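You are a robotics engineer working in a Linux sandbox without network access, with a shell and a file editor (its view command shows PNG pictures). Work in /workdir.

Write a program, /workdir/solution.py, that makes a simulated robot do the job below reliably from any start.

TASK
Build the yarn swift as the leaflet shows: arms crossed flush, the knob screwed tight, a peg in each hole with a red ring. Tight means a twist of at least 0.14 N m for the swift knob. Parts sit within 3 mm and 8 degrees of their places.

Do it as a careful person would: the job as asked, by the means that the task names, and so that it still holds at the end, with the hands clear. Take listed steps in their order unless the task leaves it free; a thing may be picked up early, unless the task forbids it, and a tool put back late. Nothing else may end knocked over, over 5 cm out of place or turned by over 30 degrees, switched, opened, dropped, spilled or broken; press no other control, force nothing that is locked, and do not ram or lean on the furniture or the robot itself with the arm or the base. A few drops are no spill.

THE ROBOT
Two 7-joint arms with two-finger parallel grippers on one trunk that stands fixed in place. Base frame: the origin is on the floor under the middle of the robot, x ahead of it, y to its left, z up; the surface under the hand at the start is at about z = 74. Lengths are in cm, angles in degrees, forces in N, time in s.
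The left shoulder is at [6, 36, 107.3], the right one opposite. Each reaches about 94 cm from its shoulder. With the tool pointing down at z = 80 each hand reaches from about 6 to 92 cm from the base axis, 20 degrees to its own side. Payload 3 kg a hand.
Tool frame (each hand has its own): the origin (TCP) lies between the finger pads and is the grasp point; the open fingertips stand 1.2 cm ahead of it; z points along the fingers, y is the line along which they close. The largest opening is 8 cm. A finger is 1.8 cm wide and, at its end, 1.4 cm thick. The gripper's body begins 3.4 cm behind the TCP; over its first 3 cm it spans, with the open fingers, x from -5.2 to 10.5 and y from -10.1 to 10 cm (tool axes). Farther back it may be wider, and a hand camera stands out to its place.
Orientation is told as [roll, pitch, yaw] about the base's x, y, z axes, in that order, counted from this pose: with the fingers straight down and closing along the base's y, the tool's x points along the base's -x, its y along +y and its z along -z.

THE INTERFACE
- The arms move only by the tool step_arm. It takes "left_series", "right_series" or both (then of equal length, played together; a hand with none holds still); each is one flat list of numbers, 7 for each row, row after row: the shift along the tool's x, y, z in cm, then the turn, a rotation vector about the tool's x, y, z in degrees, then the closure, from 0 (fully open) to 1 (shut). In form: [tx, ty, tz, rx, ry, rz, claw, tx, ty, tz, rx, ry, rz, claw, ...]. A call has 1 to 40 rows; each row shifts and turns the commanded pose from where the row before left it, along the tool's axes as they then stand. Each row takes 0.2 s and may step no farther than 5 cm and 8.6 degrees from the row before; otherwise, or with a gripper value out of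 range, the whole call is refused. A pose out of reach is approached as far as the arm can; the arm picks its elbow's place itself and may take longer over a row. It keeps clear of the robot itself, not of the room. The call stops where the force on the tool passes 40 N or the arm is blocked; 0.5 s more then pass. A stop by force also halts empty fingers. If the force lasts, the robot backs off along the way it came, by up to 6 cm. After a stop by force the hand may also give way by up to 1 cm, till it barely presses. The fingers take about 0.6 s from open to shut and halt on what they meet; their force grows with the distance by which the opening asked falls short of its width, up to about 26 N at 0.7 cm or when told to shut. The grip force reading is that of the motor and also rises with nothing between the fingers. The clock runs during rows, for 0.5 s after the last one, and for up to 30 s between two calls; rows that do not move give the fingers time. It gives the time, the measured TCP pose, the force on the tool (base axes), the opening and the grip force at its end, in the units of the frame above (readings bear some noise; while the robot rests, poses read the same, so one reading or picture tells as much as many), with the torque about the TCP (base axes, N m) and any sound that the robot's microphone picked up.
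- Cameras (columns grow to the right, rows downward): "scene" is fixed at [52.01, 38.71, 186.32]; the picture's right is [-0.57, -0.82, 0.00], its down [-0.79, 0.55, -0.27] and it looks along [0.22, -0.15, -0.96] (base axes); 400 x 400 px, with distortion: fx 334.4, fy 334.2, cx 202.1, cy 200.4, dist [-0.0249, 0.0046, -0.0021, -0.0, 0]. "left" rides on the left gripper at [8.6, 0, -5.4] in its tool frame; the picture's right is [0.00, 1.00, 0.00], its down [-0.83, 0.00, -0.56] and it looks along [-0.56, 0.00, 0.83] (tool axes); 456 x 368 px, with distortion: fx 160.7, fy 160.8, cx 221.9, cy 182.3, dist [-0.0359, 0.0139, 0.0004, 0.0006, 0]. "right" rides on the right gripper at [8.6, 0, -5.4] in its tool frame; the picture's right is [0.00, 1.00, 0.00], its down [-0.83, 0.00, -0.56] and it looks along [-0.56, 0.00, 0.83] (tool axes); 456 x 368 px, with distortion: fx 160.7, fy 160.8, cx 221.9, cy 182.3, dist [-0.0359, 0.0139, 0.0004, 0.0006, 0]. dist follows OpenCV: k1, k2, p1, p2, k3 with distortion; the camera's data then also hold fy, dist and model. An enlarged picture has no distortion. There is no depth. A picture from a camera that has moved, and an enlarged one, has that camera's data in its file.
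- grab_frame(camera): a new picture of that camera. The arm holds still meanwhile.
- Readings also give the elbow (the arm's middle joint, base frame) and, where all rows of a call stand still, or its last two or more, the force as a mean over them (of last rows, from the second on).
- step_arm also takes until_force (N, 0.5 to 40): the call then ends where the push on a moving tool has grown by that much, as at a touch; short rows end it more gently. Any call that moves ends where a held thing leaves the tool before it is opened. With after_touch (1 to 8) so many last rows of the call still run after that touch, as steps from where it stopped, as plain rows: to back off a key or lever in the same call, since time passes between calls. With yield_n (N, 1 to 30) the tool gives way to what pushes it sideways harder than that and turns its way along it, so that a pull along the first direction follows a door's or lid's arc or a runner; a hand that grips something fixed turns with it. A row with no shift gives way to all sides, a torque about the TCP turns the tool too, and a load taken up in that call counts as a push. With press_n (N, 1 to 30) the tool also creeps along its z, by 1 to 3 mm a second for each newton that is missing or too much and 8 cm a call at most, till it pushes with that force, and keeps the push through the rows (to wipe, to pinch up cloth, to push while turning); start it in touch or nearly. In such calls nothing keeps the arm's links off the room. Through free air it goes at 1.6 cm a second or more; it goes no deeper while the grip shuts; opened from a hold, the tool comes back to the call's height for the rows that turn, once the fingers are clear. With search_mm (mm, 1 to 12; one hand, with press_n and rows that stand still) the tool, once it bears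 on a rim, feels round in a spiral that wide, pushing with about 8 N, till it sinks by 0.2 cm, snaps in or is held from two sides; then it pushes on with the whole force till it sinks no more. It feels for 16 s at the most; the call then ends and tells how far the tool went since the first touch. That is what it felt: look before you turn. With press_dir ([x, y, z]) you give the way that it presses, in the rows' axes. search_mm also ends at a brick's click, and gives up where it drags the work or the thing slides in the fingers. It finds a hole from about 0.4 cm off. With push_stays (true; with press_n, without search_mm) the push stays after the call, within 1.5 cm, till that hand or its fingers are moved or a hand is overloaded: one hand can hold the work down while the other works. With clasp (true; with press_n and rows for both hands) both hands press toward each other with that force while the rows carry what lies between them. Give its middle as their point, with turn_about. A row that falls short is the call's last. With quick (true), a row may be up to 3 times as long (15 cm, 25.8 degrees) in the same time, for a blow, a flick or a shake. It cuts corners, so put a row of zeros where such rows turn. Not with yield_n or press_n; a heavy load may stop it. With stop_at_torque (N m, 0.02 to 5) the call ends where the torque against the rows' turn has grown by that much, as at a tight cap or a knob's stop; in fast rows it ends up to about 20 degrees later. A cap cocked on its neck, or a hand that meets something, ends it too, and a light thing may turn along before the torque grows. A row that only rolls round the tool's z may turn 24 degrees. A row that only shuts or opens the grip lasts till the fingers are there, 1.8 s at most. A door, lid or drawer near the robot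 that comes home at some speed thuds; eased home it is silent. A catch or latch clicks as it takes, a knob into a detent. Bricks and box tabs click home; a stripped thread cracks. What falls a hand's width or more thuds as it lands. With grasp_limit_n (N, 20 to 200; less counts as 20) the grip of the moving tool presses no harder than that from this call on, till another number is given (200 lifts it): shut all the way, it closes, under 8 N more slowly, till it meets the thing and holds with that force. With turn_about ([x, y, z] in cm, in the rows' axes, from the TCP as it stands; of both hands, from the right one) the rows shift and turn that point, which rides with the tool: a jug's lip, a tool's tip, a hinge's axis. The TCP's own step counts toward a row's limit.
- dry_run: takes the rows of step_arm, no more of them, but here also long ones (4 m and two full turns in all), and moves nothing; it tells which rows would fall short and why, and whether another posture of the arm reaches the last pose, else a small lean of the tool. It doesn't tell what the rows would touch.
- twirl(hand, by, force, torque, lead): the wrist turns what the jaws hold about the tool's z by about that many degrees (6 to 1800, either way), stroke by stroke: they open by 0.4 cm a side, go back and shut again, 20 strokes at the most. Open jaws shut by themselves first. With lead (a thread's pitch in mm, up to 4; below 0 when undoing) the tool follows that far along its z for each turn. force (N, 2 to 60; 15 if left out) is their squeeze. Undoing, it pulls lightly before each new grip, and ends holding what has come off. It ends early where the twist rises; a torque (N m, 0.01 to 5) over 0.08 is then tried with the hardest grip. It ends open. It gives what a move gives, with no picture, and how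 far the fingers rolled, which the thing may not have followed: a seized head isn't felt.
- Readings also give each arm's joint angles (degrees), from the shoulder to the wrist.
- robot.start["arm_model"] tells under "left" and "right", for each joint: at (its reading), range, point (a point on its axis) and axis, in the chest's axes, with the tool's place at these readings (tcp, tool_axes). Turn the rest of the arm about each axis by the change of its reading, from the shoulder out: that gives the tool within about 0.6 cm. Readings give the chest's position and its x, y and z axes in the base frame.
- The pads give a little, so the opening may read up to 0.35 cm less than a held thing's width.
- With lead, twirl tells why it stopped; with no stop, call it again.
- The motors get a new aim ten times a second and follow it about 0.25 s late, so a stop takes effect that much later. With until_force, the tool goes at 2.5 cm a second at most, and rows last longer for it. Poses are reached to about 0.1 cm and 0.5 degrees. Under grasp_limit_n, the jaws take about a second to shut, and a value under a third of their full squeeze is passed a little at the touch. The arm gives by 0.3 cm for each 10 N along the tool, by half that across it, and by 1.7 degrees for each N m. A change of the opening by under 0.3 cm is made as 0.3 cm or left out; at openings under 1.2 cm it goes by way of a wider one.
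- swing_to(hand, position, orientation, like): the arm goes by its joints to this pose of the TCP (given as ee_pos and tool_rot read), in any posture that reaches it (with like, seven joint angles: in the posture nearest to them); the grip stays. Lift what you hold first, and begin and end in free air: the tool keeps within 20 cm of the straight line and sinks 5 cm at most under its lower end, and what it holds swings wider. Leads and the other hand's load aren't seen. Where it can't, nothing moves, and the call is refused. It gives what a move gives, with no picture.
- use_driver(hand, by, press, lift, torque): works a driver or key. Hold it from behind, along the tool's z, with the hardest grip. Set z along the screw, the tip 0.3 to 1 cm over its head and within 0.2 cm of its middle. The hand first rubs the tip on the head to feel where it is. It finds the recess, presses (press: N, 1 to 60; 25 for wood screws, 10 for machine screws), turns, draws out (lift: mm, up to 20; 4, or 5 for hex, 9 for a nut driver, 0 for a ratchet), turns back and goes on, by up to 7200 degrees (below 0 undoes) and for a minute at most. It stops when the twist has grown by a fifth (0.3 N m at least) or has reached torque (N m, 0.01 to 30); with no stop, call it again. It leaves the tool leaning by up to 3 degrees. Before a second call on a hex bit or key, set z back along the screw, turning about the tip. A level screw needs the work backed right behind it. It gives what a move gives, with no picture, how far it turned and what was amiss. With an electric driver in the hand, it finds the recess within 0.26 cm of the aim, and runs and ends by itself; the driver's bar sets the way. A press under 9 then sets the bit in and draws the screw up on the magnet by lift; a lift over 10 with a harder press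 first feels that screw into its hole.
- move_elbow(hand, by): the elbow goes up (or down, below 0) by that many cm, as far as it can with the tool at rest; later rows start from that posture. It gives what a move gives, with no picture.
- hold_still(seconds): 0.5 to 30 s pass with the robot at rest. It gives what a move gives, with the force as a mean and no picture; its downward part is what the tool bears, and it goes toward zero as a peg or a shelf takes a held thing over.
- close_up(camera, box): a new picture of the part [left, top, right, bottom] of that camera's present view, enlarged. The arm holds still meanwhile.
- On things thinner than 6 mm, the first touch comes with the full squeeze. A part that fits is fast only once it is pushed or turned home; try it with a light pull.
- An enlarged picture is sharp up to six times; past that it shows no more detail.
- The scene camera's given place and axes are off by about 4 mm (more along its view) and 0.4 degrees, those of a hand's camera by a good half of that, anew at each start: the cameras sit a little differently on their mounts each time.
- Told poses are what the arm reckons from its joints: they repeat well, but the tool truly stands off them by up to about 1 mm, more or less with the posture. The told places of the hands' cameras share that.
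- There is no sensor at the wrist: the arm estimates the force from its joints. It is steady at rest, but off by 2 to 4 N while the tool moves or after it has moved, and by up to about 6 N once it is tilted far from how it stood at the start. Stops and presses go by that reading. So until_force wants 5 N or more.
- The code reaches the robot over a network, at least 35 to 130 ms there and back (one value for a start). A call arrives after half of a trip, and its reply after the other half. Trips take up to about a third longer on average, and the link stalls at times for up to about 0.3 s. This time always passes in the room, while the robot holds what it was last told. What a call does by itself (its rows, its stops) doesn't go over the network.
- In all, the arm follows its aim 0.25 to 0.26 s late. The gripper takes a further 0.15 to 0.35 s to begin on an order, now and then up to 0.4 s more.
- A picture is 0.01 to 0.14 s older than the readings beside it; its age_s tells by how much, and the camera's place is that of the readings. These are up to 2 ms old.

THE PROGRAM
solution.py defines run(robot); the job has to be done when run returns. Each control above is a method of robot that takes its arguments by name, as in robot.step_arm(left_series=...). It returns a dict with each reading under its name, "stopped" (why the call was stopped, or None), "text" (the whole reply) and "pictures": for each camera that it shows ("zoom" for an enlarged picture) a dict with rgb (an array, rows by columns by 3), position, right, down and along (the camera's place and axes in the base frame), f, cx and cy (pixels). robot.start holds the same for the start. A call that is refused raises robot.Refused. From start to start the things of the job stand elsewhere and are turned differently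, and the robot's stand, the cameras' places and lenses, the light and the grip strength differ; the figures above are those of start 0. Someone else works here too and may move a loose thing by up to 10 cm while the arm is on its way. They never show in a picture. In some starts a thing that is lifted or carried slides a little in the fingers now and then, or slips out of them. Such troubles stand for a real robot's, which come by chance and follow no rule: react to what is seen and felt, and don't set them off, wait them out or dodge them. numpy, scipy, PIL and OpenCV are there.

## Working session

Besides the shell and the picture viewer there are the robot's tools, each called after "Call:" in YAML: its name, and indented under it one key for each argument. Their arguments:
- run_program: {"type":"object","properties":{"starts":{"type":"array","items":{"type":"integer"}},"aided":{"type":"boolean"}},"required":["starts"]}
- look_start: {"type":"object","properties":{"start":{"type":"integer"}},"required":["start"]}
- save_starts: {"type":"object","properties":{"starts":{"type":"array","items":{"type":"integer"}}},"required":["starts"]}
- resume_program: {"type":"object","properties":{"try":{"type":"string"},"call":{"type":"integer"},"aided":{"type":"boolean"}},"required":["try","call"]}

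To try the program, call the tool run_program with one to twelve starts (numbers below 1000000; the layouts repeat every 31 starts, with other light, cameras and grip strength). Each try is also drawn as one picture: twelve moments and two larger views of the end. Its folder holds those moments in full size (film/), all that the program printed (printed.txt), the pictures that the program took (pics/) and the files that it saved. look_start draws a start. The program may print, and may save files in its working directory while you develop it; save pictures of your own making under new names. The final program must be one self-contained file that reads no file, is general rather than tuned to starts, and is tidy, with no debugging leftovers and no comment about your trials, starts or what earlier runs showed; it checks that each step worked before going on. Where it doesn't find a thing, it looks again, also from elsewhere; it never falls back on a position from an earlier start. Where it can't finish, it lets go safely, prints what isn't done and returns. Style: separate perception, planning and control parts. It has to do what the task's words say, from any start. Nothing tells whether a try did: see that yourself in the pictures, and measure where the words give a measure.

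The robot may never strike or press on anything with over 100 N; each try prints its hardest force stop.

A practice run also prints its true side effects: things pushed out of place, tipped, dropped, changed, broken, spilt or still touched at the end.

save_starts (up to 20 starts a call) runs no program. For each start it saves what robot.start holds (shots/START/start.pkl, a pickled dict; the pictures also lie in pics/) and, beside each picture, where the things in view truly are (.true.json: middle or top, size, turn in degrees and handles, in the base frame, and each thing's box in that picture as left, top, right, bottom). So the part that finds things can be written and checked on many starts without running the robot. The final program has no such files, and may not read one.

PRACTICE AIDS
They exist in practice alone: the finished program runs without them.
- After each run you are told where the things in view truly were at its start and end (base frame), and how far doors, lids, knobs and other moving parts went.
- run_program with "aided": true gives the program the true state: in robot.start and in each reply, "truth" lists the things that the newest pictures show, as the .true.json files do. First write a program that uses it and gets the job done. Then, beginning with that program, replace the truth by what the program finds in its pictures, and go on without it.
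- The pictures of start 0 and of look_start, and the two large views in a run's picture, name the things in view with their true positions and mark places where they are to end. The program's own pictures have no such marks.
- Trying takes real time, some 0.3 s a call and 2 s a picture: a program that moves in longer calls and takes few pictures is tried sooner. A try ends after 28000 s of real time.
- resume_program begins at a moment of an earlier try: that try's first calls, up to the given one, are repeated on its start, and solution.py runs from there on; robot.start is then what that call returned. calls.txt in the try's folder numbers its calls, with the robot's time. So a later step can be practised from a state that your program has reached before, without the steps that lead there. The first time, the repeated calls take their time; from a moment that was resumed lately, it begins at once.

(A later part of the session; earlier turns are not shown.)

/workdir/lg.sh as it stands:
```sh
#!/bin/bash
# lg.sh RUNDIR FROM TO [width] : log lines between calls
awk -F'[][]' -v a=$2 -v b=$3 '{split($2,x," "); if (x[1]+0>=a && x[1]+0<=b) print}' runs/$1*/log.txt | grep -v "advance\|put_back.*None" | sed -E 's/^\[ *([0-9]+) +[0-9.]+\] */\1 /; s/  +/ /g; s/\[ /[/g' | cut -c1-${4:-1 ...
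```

```bash
cd /workdir; ./lg.sh 061_start205 495 700 130 | head -150
```

```text
501 f055 r peg 2 sup 0.92 n354 [75.98 -20.8 74.33] y0.0 l0.0 d [0.02 0.02 0.05] [0. 0. 0.]
503 -> reach_for right open 3.4 cost 4.4 tool [76.0, -20.79, 82.68] [0.1, -12.0, 64.5]
504 -> close width 1.29
505 plant right:peg 2
508 STOP stopped in row 12 (right hand): the held thing left the tool; the comm [72.64, 7.68, 91.93] [-1.3, -1.5, 1.2]
508 ## setback: the peg 2 slipped out of the fingers
509 look_around
520 survey s056
520 inspect
524 f057 l foot sup 0.91 n120 [61.15 12.78 74. ] y-32.6 l0.0 d [0.02 0.02 0. ] [0. 0. 0.]
525 f058 l upper arm sup 0.91 n1092 [61.14 12.74 78.93] y-11.3 l0.5 d [0.11 -0.07 -0.02] [-0. -0.01 -1.18]
526 f059 l peg 4 sup 0.15 n368 [63.65 24.45 79.33] y0.0 l0.7 d [0.07 0.01 -0.17] [0.15 -0.67 -0. ]
527 f060 l peg 4 sup 0.21 n420 [59.26 0.83 79.52] y-0.0 l1.0 d [0.32 -0.06 0.02] [-0.8 -0.6 -0. ]
528 f061 l peg 4 sup 0.70 n256 [49.31 15.16 79.27] y-0.0 l0.8 d [-0.06 0.08 -0.12] [0.69 0.33 0. ]
529 f062 l peg 2 sup 0.28 n410 [72.97 10.68 79.51] y0.0 l0.8 d [0.06 0.29 0.04] [0.76 0.1 0. ]
529 examine peg 2
531 -> square_up left
543 i063 identify peg 2 True hint [71. -1.5 74. ] y70.0 l0.0 -> [72.75 3.77 74.78] y-110.0 l89.6 mid [70.93 -1.23 74.82] sup 0.95 
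543 -> take_stock missing [] rack [75.9 -18.5 74. ] peg 1 [75.6 -26. 74.5] peg 3 [75.6 -16. 74.5] foot [61.2 12.7 74. ] ring [61.3
543 handle peg 2
543 reach_for peg 2
551 f064 l peg 2 sup 0.97 n444 [72.8 3.77 74.8 ] y-110.0 l89.7 d [-0.02 0.05 -0.01] [-0.03 0.05 -0. ]
559 f065 l peg 2 sup 0.95 n442 [72.77 3.75 74.79] y-110.0 l89.4 d [0.01 -0.01 0.03] [0. -0.23 -0. ]
561 -> reach_for left open 3.4 cost 16.1 tool [71.42, -0.19, 75.6] [0.4, 16.0, 70.1]
562 -> close width 1.15
563 set_aside left:peg 2
570 f066 l held peg 2 sup 0.96 n296 [81.28 24.09 77.89] y-8.9 l89.8 d [-0.02 -0.01 0.01] [0.07 0.18 0.02]
578 look_around
587 survey s067
587 inspect
591 f068 l foot sup 0.87 n118 [61.15 12.76 74. ] y-33.6 l0.0 d [-0.1 -0. 0. ] [0. 0. 0.]
592 f069 l upper arm sup 0.91 n1082 [61.14 12.72 78.95] y-11.3 l0.5 d [0.11 -0.07 0.01] [-0. -0. -0.19]
593 f070 l peg 4 sup 0.23 n406 [63.68 24.26 79.53] y0.0 l2.2 d [0.1 -0.15 0.03] [2.21 -0.17 -0. ]
594 f071 l peg 4 sup 0.20 n374 [58.6 1.17 79.48] y0.0 l1.5 d [-0.33 0.3 -0.02] [1.49 0.31 0.01]
595 f072 l peg 4 sup 0.72 n272 [49.09 15.39 79.27] y-0.0 l2.6 d [-0.28 0.33 -0.14] [2.09 1.6 0.01]
596 f073 l peg 2 sup 0.28 n361 [72.99 10.61 79.56] y-0.0 l0.7 d [0.09 0.24 0.07] [0.19 0.72 -0. ]
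596 -> take_stock missing [] rack [75.9 -18.5 74. ] peg 1 [75.6 -26. 74.5] peg 3 [75.6 -16. 74.5] foot [61.2 12.7 74. ] ring [61.3
596 handle peg 1
596 reach_for peg 1
598 -> square_up left
602 ## setback: moved: peg 2
602 look_around
603 -> square_up left
612 survey s074
612 inspect
617 f075 l foot sup 0.92 n123 [61.17 12.79 74. ] y-33.6 l0.0 d [-0.11 0.05 0. ] [0. 0. 0.]
618 f076 l upper arm sup 0.91 n1077 [61.16 12.75 78.94] y-11.3 l0.5 d [0.11 -0.07 -0. ] [-0. -0. -0.18]
619 f077 l peg 4 sup 0.20 n378 [63.62 24.35 79.46] y-0.0 l2.0 d [0.01 -0.1 -0.04] [2. -0.28 -0.01]
620 f078 l peg 4 sup 0.24 n416 [58.66 1.06 79.56] y0.0 l1.3 d [-0.3 0.15 0.06] [-0.28 1.24 0. ]
621 f079 l peg 4 sup 0.71 n276 [49.1 15.4 79.26] y-0.0 l2.6 d [-0.3 0.31 -0.14] [1.98 1.7 0.01]
622 f080 l peg 2 sup 0.28 n330 [73.11 10.59 79.48] y-0.0 l0.4 d [0.18 0.19 -0. ] [-0.28 0.27 -0.01]
622 examine peg 2
634 i081 identify peg 2 True hint [75.5 25.5 74. ] y-190.0 l0.0 -> [81.11 23.91 74.88] y-188.8 l89.7 mid [75.84 24.72 74.9 ] sup 0
634 -> take_stock missing [] rack [75.9 -18.5 74. ] peg 1 [75.6 -26. 74.5] peg 3 [75.6 -16. 74.5] foot [61.3 12.7 74. ] ring [61.3
634 handle peg 2
634 reach_for peg 2
640 f082 l peg 2 sup 0.98 n452 [81.05 23.89 74.78] y-188.9 l90.6 d [0.1 0.03 0.06] [0.04 0.81 0. ]
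640 ## setback: no hand can take the peg 2
640 look_around
642 -> square_up left
654 survey s083
654 inspect
656 -> square_up right
660 f084 l foot sup 0.93 n120 [61.16 12.8 74. ] y-33.6 l0.0 d [-0.12 0.01 0. ] [0. 0. -0.]
661 f085 l upper arm sup 0.91 n1081 [61.16 12.75 78.94] y-11.3 l0.5 d [0.12 -0.08 -0. ] [-0. -0. -0.18]
662 f086 l peg 4 sup 0.29 n416 [63.52 24.4 79.59] y-0.0 l2.2 d [-0.08 -0.05 0.09] [2.02 0.9 0.01]
663 f087 l peg 4 sup 0.24 n410 [58.68 1.03 79.5 ] y-0.0 l0.8 d [-0.26 0.12 0. ] [0.24 0.77 -0. ]
664 f088 l peg 4 sup 0.70 n258 [49.33 15.17 79.25] y-0.0 l0.7 d [-0.06 0.08 -0.14] [0.64 0.32 -0. ]
664 -> take_stock missing [] rack [75.9 -18.5 74. ] peg 1 [75.6 -26. 74.5] peg 3 [75.6 -16. 74.5] foot [61.3 12.7 74. ] ring [61.3
664 handle peg 2
664 reach_for peg 2
670 f089 l peg 2 sup 0.97 n452 [81.2 23.93 74.79] y-188.8 l89.6 d [-0.01 -0.07 -0.14] [-0.08 -0.91 -0. ]
678 f090 l peg 2 sup 0.98 n442 [81.2 23.89 74.78] y-188.8 l89.4 d [0. 0.04 -0. ] [-0. -0.26 -0.01]
680 -> reach_for left open 3.4 cost 12.7 tool [77.04, 24.6, 75.43] [0.2, 8.0, -8.6]
681 -> close width 1.14
682 set_aside left:peg 2
687 f091 l held peg 2 sup 0.96 n282 [81.18 24.13 77.91] y-8.5 l89.9 d [0. 0.01 0. ] [0.39 0.07 0.02]
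695 look_around
```

```bash
cd /workdir; ./lg.sh 061_start205 695 1100 130 | grep -v " f[0-9][0-9][0-9] \|square_up\|take_stock\|survey s\|inspect" | head -90; ls runs/061_start205 | head -30 | tr '\n' ' '
```

```text
695 look_around
713 examine peg 2
725 i099 identify peg 2 True hint [76. 25. 74.] y-190.0 l0.0 -> [81.2 23.97 74.87] y-188.9 l89.8 mid [75.94 24.79 74.89] sup 0.97 
725 handle peg 2
725 reach_for peg 2
731 ## setback: no hand can take the peg 2
731 look_around
755 handle peg 2
755 reach_for peg 2
772 -> reach_for left open 3.4 cost 12.7 tool [77.11, 24.74, 75.47] [0.0, 3.7, -9.3]
773 -> close width 1.15
774 set_aside left:peg 2
787 look_around
805 handle peg 1
805 reach_for peg 1
811 ## setback: moved: peg 2
811 look_around
831 examine peg 2
843 i124 identify peg 2 True hint [75.5 26. 74. ] y-190.0 l0.0 -> [81.17 24.35 74.86] y-188.8 l89.7 mid [75.91 25.17 74.89] sup 0.
843 handle peg 2
843 reach_for peg 2
849 ## setback: no hand can take the peg 2
849 look_around
872 handle peg 2
872 reach_for peg 2
888 -> reach_for left open 3.4 cost 12.7 tool [77.04, 25.03, 75.55] [-0.2, 8.0, -9.2]
889 -> close width 1.15
890 set_aside left:peg 2
903 look_around
921 handle peg 1
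921 reach_for peg 1
927 ## setback: moved: peg 2
927 look_around
947 examine peg 2
959 i149 identify peg 2 True hint [75.5 26. 74. ] y-190.0 l0.0 -> [81.11 24.18 74.85] y-189.3 l89.7 mid [75.86 25.05 74.88] sup 0.
959 handle peg 2
959 reach_for peg 2
965 ## setback: no hand can take the peg 2
965 look_around
989 handle peg 2
989 reach_for peg 2
1005 -> reach_for left open 3.4 cost 12.7 tool [77.02, 24.75, 75.54] [-0.3, 8.0, -9.3]
1006 -> close width 1.15
1007 set_aside left:peg 2
1020 look_around
1038 handle peg 1
1038 reach_for peg 1
1044 ## setback: moved: peg 2
1046 ## Not done: peg 1 isn't in a red hole; peg 2 isn't in a red hole; peg 3 isn't in a red hole
1046 end
cal37.pkl cal62.pkl calls.txt f002.jpg f003.jpg f004.jpg f005.jpg f006.jpg f007.jpg f008.jpg f009.jpg f010.jpg f011.jpg f012.jpg f013.jpg f014.jpg f015.jpg f016.jpg f017.jpg f018.jpg f019.jpg f020.jpg f021.jpg f022.jpg f023.jpg f024.jpg f025.jpg f026.jpg f027.jpg f028.jpg 
```

```bash
cd /workdir; cat src/20_plan.py
```

```text
# =============================================================================
# Planning: the hands' shape and reach, and the ways to hold each part
# =============================================================================

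SHOULDERS = {"left": np.array([6.0, 36.0, 107.3]), "right": np.array([6.0, -36.0, 107.3])}
UPPER_ARM, FOREARM = 32.6, 39.3
FOREARM_BOXES = np.array([[(-22, -10.5, -5.3), (3.5, 10.5, 5.3)]])
WRIST_MIDDLE = {"left": -45.0, "right": 45.0}
WRIST_SPAN, WRIST_BACKBEND = 148.0, 20.0
STEEP = 40.0
SWEEP = float(np.hypot(ARM_LENGTH / 2, ARM_WIDTH / 2))
LOOK_HEIGHT = 6.0
TIPPED = 30.0

# width: across the part where it is held; tips: height of the fingertips over its underside.
Hold = namedtuple("Hold", "width openings tips tilts offsets")
HOLDS = {
    "foot": Hold(0.8, (3.5,), 4.9, range(-30, 31, 5), (0,)),
    "ring": Hold(3.0, (5.0, 4.0), 0.18, range(-32, 33, 4), (0,)),
    "lower arm": Hold(3.4, (5.6, 4.4), 0.22, range(-28, 17, 4), (0, -2, 2)),
    "upper arm": Hold(3.4, (5.6, 4.4), 0.22, range(-28, 17, 4), (-3.2, 3.2, -3.8, 3.8)),
    "knob": Hold(3.4, (5.4, 4.4), 0.75, range(-32, 33, 4), (0,)),
    "peg": Hold(1.3, (3.4, 2.6), 7.0, range(-20, 21, 4), (0,)),
}
# For a round part that has tipped over: the places along its axis where it may be held,
# and how far the fingertips reach under that axis.
TIPPED_HOLDS = {"ring": ((0.5,), 0.6), "knob": ((1.6,), 0.75), "peg": ((8.0, 6.0, 4.2), 0.6)}

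Grasp = namedtuple("Grasp", "hand pose grip opening cost")


def hold_of(name):
    return HOLDS[kind_of(name)]


def tip_depth(tilt):
    """How far the lowest corner of the fingertips is under the TCP."""
    return 1.2 * np.cos(np.radians(tilt)) + 0.7 * np.sin(np.radians(abs(tilt)))


def grip_on(name, tilt=0.0, offset=0.0):
    """Where the tool stands in the frame of an upright part that it holds."""
    return tool_pose((offset, 0, hold_of(name).tips + tip_depth(tilt)), 0, tilt)


def is_tipped(name, pose):
    return name not in ARMS and lean_of(pose) > TIPPED


@functools.lru_cache(maxsize=None)
def hand_boxes(opening):
    """The hand as boxes in its own frame: seven for body, fittings, camera and wrist, then the fingers."""
    half = opening / 2
    boxes = [box(2.2, 10.2, -10.5, -3.5), box(3.2, 3.2, -11.0, -8.0), [(-5.3, -1.6, -8.3), (-2.2, 1.6, -4.0)],
             [(7.7, -1.4, -8.2), (10.6, 1.4, -4.7)], [(2.2, -0.7, -10.0), (8.0, 0.7, -6.5)],
             box(4.6, 10.0, -16.0, -10.5), box(5.5, 5.5, -26.0, -16.0)]
    for near, far, wide, back, front in ((0.0, 1.45, 0.85, -0.9, 1.2), (0.6, 2.0, 1.05, -2.0, -0.9),
                                         (0.7, 2.7, 1.1, -3.5, -2.0)):
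        boxes.append([(-wide, half + near, back), (wide, half + far, front)])
        boxes.append([(-wide, -half - far, back), (wide, -half - near, front)])
    return np.array(boxes)


HAND_BODY = hand_boxes(0)[:7]


def clearance(poses, boxes, spheres):
    """The least distance between the boxes, at any of the poses, and the spheres."""
    least = 10.0
    low, high = boxes[:, 0].min(0), boxes[:, 1].max(0)
    for pose in poses:
        local = (spheres[:, :3] - pose[:3, 3]) @ pose[:3, :3]
        near = ((local > low - 5) & (local < high + 5)).all(-1)
        if near.any():
            outside = np.maximum(np.maximum(boxes[:, 0] - local[near, None], local[near, None] - boxes[:, 1]), 0)
            least = min(least, (np.linalg.norm(outside, axis=-1).min(-1) - spheres[near, 3]).min())
    return least


def spacing(these, those):
    """The least level distance between two sets of spheres."""
    distances = np.linalg.norm(these[:, None, :2] - those[:, :2], axis=-1) - these[:, None, 3] - those[:, 3]
    return distances.min(initial=50.0)


def lowest(pose, boxes):
    """The height over the table of the lowest corner of the boxes."""
    return pose[2, 3] + (boxes * pose[2, :3]).min(1).sum(-1).min() - TABLE


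def wrist_offset(hand, tool):
    """Where the wrist is, seen from the shoulder, when the tool stands at this pose."""
    offset, axis = tool[:3, 3] - SHOULDERS[hand], tool[:3, 2]
    outward = offset - (offset @ axis) * axis
    return offset - 20.7 * axis - 8.8 * outward / np.linalg.norm(outward)


def spare_reach(hand, tool):
    """How much farther the arm could stretch."""
    return UPPER_ARM + FOREARM - np.linalg.norm(wrist_offset(hand, tool))


def forearm_pose(hand, tool):
    """A frame in the wrist whose x axis points away from the elbow."""
    wrist = wrist_offset(hand, tool)
    distance = np.linalg.norm(wrist)
    bend = np.arccos(min((FOREARM ** 2 - UPPER_ARM ** 2 + distance ** 2) / (2 * FOREARM * distance), 1.0))
    return frame(SHOULDERS[hand] + wrist, turn(0.0, np.degrees(bend - np.arcsin(wrist[2] / distance)), azimuth(wrist)))


def bearing(hand, position):
    return azimuth(np.asarray(position)[:2] - SHOULDERS[hand][:2])


def wrist_turn(hand, tool):
    """The tool's yaw, counted from the middle of what the wrist allows there."""
    return wrapped(yaw_of(tool) - bearing(hand, tool[:3, 3]) - WRIST_MIDDLE[hand])


def wrist_yaw(hand, position, turned):
    return bearing(hand, position) + WRIST_MIDDLE[hand] + turned


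def nearest_hand(position):
    return min(HANDS, key=lambda hand: gap(position, SHOULDERS[hand]))


def within_reach(hand, position, limit):
    """The position, drawn toward the shoulder till it is no farther away than the limit."""
    excess = max(gap(position, SHOULDERS[hand]) - limit, 0.0)
    return np.asarray(position, float) - excess * heading(bearing(hand, position))


def eased(steps):
    """The shares of a way after each of about this many steps, with shorter ones at both ends."""
    count = int(np.ceil(steps + 2)) if steps > 0.5 else 1
    speeds = np.minimum(np.minimum(np.arange(1, count + 1), np.arange(count, 0, -1)), 3)
    return np.cumsum(speeds) / speeds.sum()


def glide_path(hand, start, goal, step, swing):
    """Poses along a straight line, turning the way that the wrist allows."""
    yaws = [wrist_yaw(hand, p[:3, 3], wrist_turn(hand, p)) for p in (start, goal)]
    leans = [turn(z=-yaw) @ p[:3, :3] for yaw, p in zip(yaws, (start, goal))]
    bend = Rotation.from_matrix(leans[0].T @ leans[1]).as_rotvec()
    shift = goal[:3, 3] - start[:3, 3]
    steps = max(np.linalg.norm(shift) / step, (abs(yaws[1] - yaws[0]) + np.degrees(np.linalg.norm(bend))) / swing)
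    return [frame(start[:3, 3] + share * shift,
                  turn(z=yaws[0] + share * (yaws[1] - yaws[0])) @ leans[0]
                  @ Rotation.from_rotvec(share * bend).as_matrix())
            for share in eased(steps)]


def slide_path(pose, shift, angle, step):
    """The motions by which an arm is shifted and turned about its middle, `step` cm apart at its ends."""
    steps = (np.linalg.norm(shift) + np.radians(abs(angle)) * SWEEP) / step
    return [shifted(orbit(pose[:3, 3], share * angle), share * shift) for share in eased(steps)]


def upright_grips(name, pose, toward, tilts):
    """Ways to grip an upright part, as (cost, the part turned to suit the hand, grip)."""
    hold = hold_of(name)
    spins = (0, 180) if name in ARMS else toward - yaw_of(pose) + np.arange(-180, 180, 7.5)
    grips = [(abs(tilt) / 8 + abs(offset) - min(np.abs(hold.offsets)), grip_on(name, tilt, offset))
             for tilt in tilts or hold.tilts for offset in hold.offsets]
    for turned in (pose @ level(yaw=spin) for spin in spins):
        awkward = abs(wrapped(yaw_of(turned) - toward)) / 90
        yield from ((cost + awkward, turned, grip) for cost, grip in grips)


def tipped_grips(name, pose, toward):
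    """Ways to grip a round part that has tipped over, across its axis."""
    (stations, dip), axis = TIPPED_HOLDS[kind_of(name)], pose[:3, 2]
    for yaw in azimuth(axis) + np.arange(0, 360, 180 if lean_of(pose) < 155 else 30):
        along = np.cross(heading(yaw + 90), axis)
        along /= np.linalg.norm(along)
        turned = frame(pose[:3, 3], np.c_[along, np.cross(axis, along), axis])
        for tilt, station in itertools.product(range(-48, 29, 4), stations):
            grip = inverse(turned) @ tool_pose(carry(pose, station * UP) + (tip_depth(tilt) - dip) * UP, yaw, tilt)
            if clearance([grip], HAND_BODY, part_of(name).balls) > 0.2:
                yield abs(tilt) / 24 + abs(wrapped(yaw - toward)) / 180, turned, grip


def least_lean(name, grip):
    """The smallest lean at which the hand can bring a held part down on the table; None if there is none."""
    for lean in (-90, 90, 0) if name in PEGS else (0,) if name in ARMS else sorted(range(-104, 105, 4), key=abs):
        tool = resting(name, TABLE * UP, 0, lean) @ grip
        if lowest(tool, HAND_BODY) > 0.7 and tool[2, 2] < -0.5:
            return lean
    return None


# =============================================================================
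# Planning: what is where
# =============================================================================

Hole = namedtuple("Hole", "arm offset position")


class Poses(dict):
    """The poses of the things by name; to need one that isn't known is a setback."""

    def __missing__(self, name):
        raise Setback(f"the {name} hasn't been found")


class World:
    """Where the things are, which of them are on the swift, and where lost ones were last seen."""

    def __init__(self):
        self.poses, self.mounted, self.lost = Poses(), [], {}
        self.redness = {name: np.zeros(len(HOLE_RADII)) for name in ARMS}
        self.axis = np.zeros(3)
        self.backdrop = np.zeros((0, 4))
        self.inset = np.zeros(GRID.shape[:2])

    def move(self, name, pose):
        """Notes a new pose; the whole swift goes along with its foot, and with an arm that is on it."""
        change = np.eye(4)
        if name == "foot":
            change = frame(pose[:3, 3] - self.axis)
        elif name in ARMS and name in self.mounted:
            change = flattened(pose) @ inverse(flattened(self.poses[name]))
        for other in self.poses.keys() & {"foot", *self.mounted}:
            self.poses[other] = change @ self.poses[other]
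        self.axis, self.poses[name] = carry(change, self.axis), pose
        self.lost.pop(name, None)

    def mount(self, name, pose):
        self.move(name, pose)
        self.mounted.append(name)

    def take(self, name):
        """Notes that a part has left its place, and returns that."""
        self.mounted = [other for other in self.mounted if other != name]
        return self.poses.pop(name)

    def forget(self, name):
        """Notes that a thing has to be searched for; the rack is fixed, and the swift holds together."""
        fixed = (name == "rack" or name in self.mounted and name in ("ring", *ARMS)
                 or name == "foot" and "lower arm" in self.mounted)
        if name in self.poses and not fixed:
            self.lost[name] = self.take(name)

    def supposing(self, name, pose):
        """A copy of the world in which a thing has moved to this pose."""
        world = copy.copy(self)
        world.poses, world.lost = Poses(self.poses), dict(self.lost)
        world.move(name, pose)
        return world

    def missing(self):
        return [name for name in ("foot", *ARMS, "rack", *PEGS, "ring", "knob") if name not in self.poses]

    def loose(self, names):
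        return [name for name in names if name in self.poses and name not in self.mounted]

    def planted(self):
        return [name for name in PEGS if name in self.mounted]

    def riding(self, name):
        """The things that move when this one is slid."""
        return self.mounted + ["foot"] if name in self.mounted else [name]

    def seated(self, name):
        """Whether a part is down on the spindle; the knob only has to be on its thread."""
        position = self.poses[name][:3, 3]
        excess = position[2] - TABLE - SEAT[name]
        return gap(position, self.axis) < 0.5 and -0.5 < excess < (1.4 if name == "knob" else 0.5)

    def on_base(self, name):
        middle = middle_of(name, self.poses[name])
        return gap(middle, self.axis) < BASE_RADIUS and middle[2] > TABLE + BASE_TOP

    def spindle_hints(self, name):
        """The place on the spindle of a part that was lost right over it."""
        if name in SEAT and name in self.lost and gap(self.lost[name][:3, 3], self.axis) < 1.5:
            return [level(self.axis + (SEAT[name] + 0.5) * UP, yaw_of(self.lost[name]))]
        return []

    def spheres(self, without=()):
        return np.vstack([self.backdrop] + [placed_balls(name, pose) for name, pose in self.poses.items()
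                                            if name not in without])

    def screens(self, without=()):
        return [(pose, part_of(name).boxes) for name, pose in self.poses.items() if name not in without]

    def edge_distance(self, position):
        """How far inside the table's edge a position lies."""
        cell = np.round((np.asarray(position)[:2] - GRID[0, 0]) / CELL).astype(int)
        return self.inset[tuple(np.clip(cell, 0, np.array(self.inset.shape) - 1))]

    def peg_at(self, position):
        return any(np.linalg.norm(pose[:3, 3] - position) < 2 and not is_tipped(name, pose)
                   for name, pose in self.poses.items() if name in PEGS)

    def hole(self, arm, offset):
        """A hole of an arm, with the position of a peg that is seated in it."""
        return Hole(arm, offset, carry(self.poses[arm], (offset, 0, ARM_HEIGHT - TENON)))

    def empty_holes(self):
        """The holes with red rings that have no peg yet."""
        holes = [self.hole(arm, way * HOLE_RADII[self.redness[arm].argmax()]) for arm in ARMS for way in (-1, 1)]
        return [hole for hole in holes if not self.peg_at(hole.position)]

    def rack_holes(self):
        """The positions in the rack where a further peg could stand."""
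        positions = carry(self.poses["rack"], [(x, 0, RACK_HEIGHT - TENON) for x in RACK_HOLES])
        return [position for position in positions if not self.peg_at(position)]


# =============================================================================
# Planning: grasps, places and routes
# =============================================================================

Slide = namedtuple("Slide", "arm shift angle")
Push = namedtuple("Push", "cost start shift")
RIGHTING_GRIP = tool_pose((0, 0, 8), 0, 50)
SPOTS = [np.array([x, y, TABLE]) for x in np.arange(56, 84, 2.5) for y in np.arange(-45, 70, 2.5)]


def first(option):
    return option[0]


def cost_of(grasp):
    return grasp.cost if grasp else np.inf


class Planner:
    """Chooses sites, grasps and routes that keep clear of everything in the world.

    The methods named pick_... plan a grasp for one purpose; they return None where there is none.
    """

    def __init__(self, world):
        self.world = world

    def supposing(self, name, pose):
        return Planner(self.world.supposing(name, pose))

    # ---- single poses ----

    def obstacles(self, name, position):
        """What the hand has to clear when it works on a part at this position."""
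< truncated lines 348-524 >
...sition, here), position))
        cost, position = min(options, key=first)
        return position if cost < np.inf else None

    def pick_for_site(self, name, hands=HANDS):
        site = self.site()
        return self.pick(name, hands, lambda hand, grip: self.place(name, hand, grip, site)[0])

    def mountable(self, name):
        """Whether a small part can be taken from where it lies to the spindle when its turn comes."""
        axis = self.world.axis
        yaw = azimuth(self.world.poses[name][:3, 3] - axis)
        cross = [placed_balls(arm, level(axis + SEAT[arm] * UP, yaw + way)) for arm, way in zip(ARMS, (-45, 45))]
        return self.pick_for_seat(name, extra=cross * (name == "knob")) is not None

    # ---- spots to set things aside ----

    def spots(self, name, near, tipped):
        """Free poses on the table from which a part is easy to take on, the nearest first."""
        def righting(_, grip):
            return np.inf if name in PEGS and tilt_of(grip) > tilt_of(RIGHTING_GRIP) + 5 else 0.0

        world = self.world
        site = world.axis if world.mounted or "foot" not in world.poses else self.site()
        site = world.axis if site is None else site
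        kept_free, margin = (BASE_RADIUS, 2.5) if name in ARMS + PEGS else (SWEEP - 3, 5.0)
        spheres = np.vstack([world.spheres([name]), np.r_[site, kept_free]])
        able = [hand for hand in HANDS if name not in PEGS or self.rack_place(name, hand, RIGHTING_GRIP)[0] < np.inf]
        yaws = (180, 135, 225) if tipped else (0, -30, 30) if name in ARMS else (0,)
        for position in sorted(SPOTS, key=lambda position: gap(position, near)):
            hands = [hand for hand in able if gap(position, SHOULDERS[hand]) < (72 if tipped else 76)
                     and (tipped or gap(site, SHOULDERS[hand]) < 78)]
            for yaw in yaws if hands and world.edge_distance(position) > (7 if tipped else 5) else ():
                pose = resting(name, position, bearing(hands[0], position) + yaw, 90 * tipped)
                if (spacing(placed_balls(name, pose), spheres) > margin
                        and self.supposing(name, pose).pick(name, hands, righting, limit=4.5 + (name in PEGS))):
                    yield pose

    def relay_spots(self, name, giver):
        """Poses in which one hand can lay a peg down for the other, the nearest to that other hand first."""
        world, (taker,) = self.world, set(HANDS) - {giver}
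        spheres = world.spheres([name])
        shared = [position for position in SPOTS if world.edge_distance(position) > 4
                  and all(gap(position, shoulder) < 81 for shoulder in SHOULDERS.values())]
        for position in sorted(shared, key=lambda position: gap(position, SHOULDERS[taker])):
            for pose in (resting(name, position, yaw, 90) for yaw in range(0, 360, 45)):
                if (spacing(placed_balls(name, pose), spheres) > 1
                        and self.supposing(name, pose).pick_plainly(name, [taker])):
                    yield pose

    def spot_finder(self, name, near):
        """A function that tells, for a hand and its grip, where to set a part aside, as (cost, pose)."""
        @functools.lru_cache(maxsize=None)
        def spots(tipped):
            return [(0.0, spot) for spot in itertools.islice(self.spots(name, near, tipped), 16)]

        @functools.lru_cache(maxsize=None)
        def relays(hand):
            needed = name in PEGS and hand != nearest_hand(self.world.poses["rack"][:3, 3])
            return [(6.0, spot) for spot in itertools.islice(self.relay_spots(name, hand), 40 * needed)]

        def options(hand, tipped):
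            yield from spots(tipped)
            yield from relays(hand) if tipped else ()

        def find(hand, grip):
            lean = least_lean(name, grip)
            tipped = lean is not None and abs(lean) > TIPPED - 6
            for detour, spot in () if lean is None else options(hand, tipped):
                yaws = yaw_of(spot) + np.array([180 * (lean < 0)] if tipped else [0, 180])
                position = np.r_[middle_of(name, spot)[:2], TABLE]
                cost, pose = self.place(name, hand, grip, position, yaws if tipped or name in ARMS else None, lean=lean)
                if pose is not None:
                    return cost + detour + 6 * tipped + abs(lean) / 20, pose
            return np.inf, None
        return find

    def pick_for_spot(self, name, hands=HANDS):
        find = self.spot_finder(name, self.world.poses[name][:3, 3])
        return self.pick(name, hands, lambda hand, grip: find(hand, grip)[0]) if self.can_lift(name) else None

    def pick_plainly(self, name, hands=HANDS):
        return self.pick(name, hands, limit=6.0) if self.can_lift(name) else None

    # ---- making way: sliding an arm, which on the spindle turns the cross or hauls the swift ----

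    def pick_for_slide(self, name, hands, slide):
        world, pose, opening = self.world, self.world.poses[name], hold_of(name).openings[-1]
        motions = slide_path(pose, slide.shift, slide.angle, 5.0)
        near, still = self.obstacles(name, pose[:3, 3]), world.spheres(world.riding(name))
        grasps = []
        for hand, spin, offset in itertools.product(hands, (0, 180), np.r_[-15.5:-4:2.7, 4.7:16:2.7]):
            turned, grip = pose @ level(yaw=spin), grip_on(name, 0, offset)
            cost = self.strain(hand, turned @ grip, opening, near) + abs(abs(offset) - 10) / 10
            for motion in motions if cost < np.inf else ():
                cost += self.strain(hand, motion @ turned @ grip, opening, still) / len(motions)
            if cost < np.inf:
                grasps.append(Grasp(hand, turned, grip, opening, cost + gap(pose[:3, 3], SHOULDERS[hand]) / 40))
        return min(grasps, key=cost_of, default=None)

    def after(self, slide):
        pose = self.world.poses[slide.arm]
        return self.supposing(slide.arm, shifted(orbit(pose[:3, 3], slide.angle) @ pose, slide.shift))

    def slides_freely(self, slide):
        """Whether what is slid stays on the table and comes no closer to anything that it is next to."""
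        world, pose = self.world, self.world.poses[slide.arm]
        on_spindle, others = slide.arm in world.mounted, world.spheres(world.riding(slide.arm))
        name = "foot" if on_spindle else slide.arm
        others = others[others[:, 2] - others[:, 3] < TABLE + 3]
        least = min(spacing(placed_balls(name, world.poses[name]), others) - 0.1, 0.8)
        for motion in slide_path(pose, slide.shift, slide.angle, 3.0):
            moved = motion @ world.poses[name]
            if (spacing(placed_balls(name, moved), others) < least
                    or world.edge_distance(moved[:3, 3]) < min(7.5, world.edge_distance(pose[:3, 3]))
                    or on_spindle and self.sweep_room(moved[:3, 3]) < 0.7):
                return False
        return True

    def spin(self, rating, tolerated):
        """A turn of the cross that brings a rating of the planner's world well down; None if there is no need.

        Turning may shake pegs out, so a cross that carries any only turns where nothing else will do.
        """
        arms = [arm for arm in ARMS if arm in self.world.mounted]
        present = rating(self)
        if not arms or present < (np.inf if self.world.planted() else tolerated):
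            return None
        best, limit = None, present - 1.5
        for angle in sorted(range(-165, 181, 15), key=abs)[1:]:
            cost = rating(self.after(Slide(arms[0], 0 * UP, angle))) + abs(angle) / 120
            if cost < limit:
                slides = (Slide(arm, 0 * UP, np.clip(angle, -most, most)) for most in (180, 90, 45) for arm in arms)
                slide = next((slide for slide in slides if self.pick_for_slide(slide.arm, HANDS, slide)), None)
                if slide:
                    best, limit = slide, cost
        return best

    def slide_for(self, name, purpose):
        """The shortest slide, of the part if it is an arm and else of the swift, that makes a grasp possible."""
        world = self.world
        arms = [name] if name in ARMS else [arm for arm in ARMS if arm in world.mounted and not world.on_base(name)]
        for length in (5, 9, 13, 17, 21):
            options = []
            for arm, yaw, angle in itertools.product(arms, range(0, 360, 30), (0, -30, 30)):
                slide = Slide(arm, length * heading(yaw), angle)
                if self.slides_freely(slide):
                    cost = cost_of(purpose(self.after(slide), name)) + abs(angle) / 60
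                    if cost < np.inf:
                        options.append((cost + cost_of(self.pick_for_slide(arm, HANDS, slide)), slide))
            cost, slide = min(options, key=first, default=(np.inf, None))
            if cost < np.inf:
                return slide
        return None

    # ---- making way: raking a small part with a peg ----

    def exits(self, name):
        """Straight ways, as (length, yaw), along which a part can be pushed to where a hand can take it."""
        pose, spheres = self.world.poses[name], self.world.spheres([name])
        own, height = placed_balls(name, pose), middle_of(name, pose)[2]
        spheres = spheres[np.abs(spheres[:, 2] - height) < 1.6]
        least, ways, found = min(spacing(own, spheres) - 0.1, 0.5), list(range(0, 360, 15)), []
        for length in np.arange(2.0, 25.0, 2.0):
            for yaw in list(ways) if len(found) < 8 else ():
                moved = shifted(pose, length * heading(yaw))
                if spacing(placed_balls(name, moved), spheres) < least or self.world.edge_distance(moved[:3, 3]) < 5:
                    ways.remove(yaw)
                elif self.supposing(name, moved).pick_plainly(name):
                    ways.remove(yaw)
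                    found.append((length, yaw))
        return found

    def push(self, name, exits, peg, hand, grip):
        """The best next push on a part with a held peg, which may lean to reach farther."""
        pose, boxes, best = self.world.poses[name], part_of(peg).boxes, Push(np.inf, None, None)
        middle, own = middle_of(name, pose), placed_balls(name, pose)
        floor = TABLE + BASE_TOP * self.world.on_base(name)
        spheres, others = self.world.spheres([peg]), self.world.spheres([peg, name])
        for (length, way), lean, turned in itertools.product(exits, (0, -15, 15, -30, 30, -42), range(-180, 180, 30)):
            cost = length / 3 + abs(lean) / 15 + abs(turned) / 120
            if cost >= best.cost:
                continue
            start = resting(peg, (floor + 0.3) * UP, bearing(hand, middle) + turned, lean)
            start = shifted(start, middle - carry(start, (middle[2] - start[2, 3]) / start[2, 2] * UP))
            while clearance([start], boxes, own) < 0.4:
                start = shifted(start, -0.2 * heading(way))
            shift = min(length + 2.0, 5.0) * heading(way)
            stages = [shifted(start, change) for change in (6 * UP, 3 * UP, 0 * UP, shift / 2, shift)]
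            cost += max(self.strain(hand, stage @ grip, hold_of(peg).width, spheres) for stage in stages[2::2])
            if cost < best.cost and clearance(stages, boxes, others) > 0.2:
                best = Push(cost, start, shift)
        return best

    def pick_for_rake(self, peg, hands, name, exits):
        return self.pick(peg, hands, lambda hand, grip: self.push(name, exits, peg, hand, grip).cost)

    # ---- looking, and getting about ----

    def viewpoints(self, hand, mount, position, height, count):
        """Poses of the tool from which its camera has a free view of a position, from different sides."""
        spheres, options, chosen = self.world.spheres(), [], []
        if "knob" in self.world.mounted and self.world.lost.keys() & PEGS:
            spheres = np.vstack([spheres] + [placed_balls(PEGS[0], level(hole.position))
                                             for hole in self.world.empty_holes()])
        probes = np.vstack([position + 0.5 * UP, circle(1.5, position + 0.5 * UP, 1.0)[0]])
        screens = self.world.screens([name for name, pose in self.world.poses.items()
                                      if np.linalg.norm(pose[:3, 3] - position) < 2 or name == "foot"])
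        for turned, rise in itertools.product(range(-135, 136, 15), (0, 4, 8, 12)):
            yaw = wrist_yaw(hand, position, turned)
            tool = tool_pose(within_reach(hand, position - 2 * heading(yaw) + (height + rise) * UP, 73), yaw)
            camera = tool @ mount
            x, y, z = carry(inverse(camera), position)
            if max(abs(x), abs(y)) < 0.7 * z and clearance([tool], hand_boxes(8), spheres) > 2:
                hidden = sum(pierced(carry(inverse(pose), camera[:3, 3]), carry(inverse(pose), probes), boxes).mean()
                             for pose, boxes in screens)
                options.append((4 * hidden + z / 8, yaw, tool))
        while options and len(chosen) < count:
            chosen.append(min(options, key=lambda option: option[0] + sum(
                3 * max(1 - abs(wrapped(option[1] - other[1])) / 90, 0) for other in chosen)))
        return [tool for _, _, tool in sorted(chosen, key=lambda option: option[1])]

    def route(self, hand, start, goal, opening, load=None):
        """Poses to glide through: straight up, across as low as is clear, and straight down.

        A hand that is tilted far is set upright before it turns, so that its wrist doesn't flip over.
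        """
        name, held = load or (None, None)
        spheres, boxes = self.world.spheres([name]), hand_boxes(opening)
        headroom = 18.0 if "foot" in self.world.lost else 6.0 if self.world.lost else 0.8

        def clear(a, b, margin):
            path = [a] + glide_path(hand, a, b, 2.0, 6.0)
            bodies = [(path, boxes), ([forearm_pose(hand, p) for p in path], FOREARM_BOXES)]
            if name:
                bodies.append(([p @ held for p in path], part_of(name).boxes))
            return min(spare_reach(hand, p) for p in path) > 0.2 and all(
                min(lowest(p, shape) for p in poses) > headroom and clearance(poses, shape, spheres) > margin
                for poses, shape in bodies)

        floor = min(start[2, 3], goal[2, 3])
        direct = max(tilt_of(start), tilt_of(goal)) < STEEP or abs(wrapped(yaw_of(start) - yaw_of(goal))) < 30
        for margin, height in itertools.product((1.3, 0.5, 0.15), np.arange(floor, max(floor + 1, TABLE + 36), 2.0)):
            a, b = (shifted(p, max(height - p[2, 3], 0) * UP) for p in (start, goal))
            near = [tool_pose(within_reach(hand, p[:3, 3], 68), yaw_of(p)) for p in (a, b)]
            for via in ([], near[:1], near[1:], near) if direct else (near,):
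                poses = [a] + via + [b]
                if all(clear(p, q, margin) for p, q in zip(poses, poses[1:])):
                    return poses + [goal]
        return None
```

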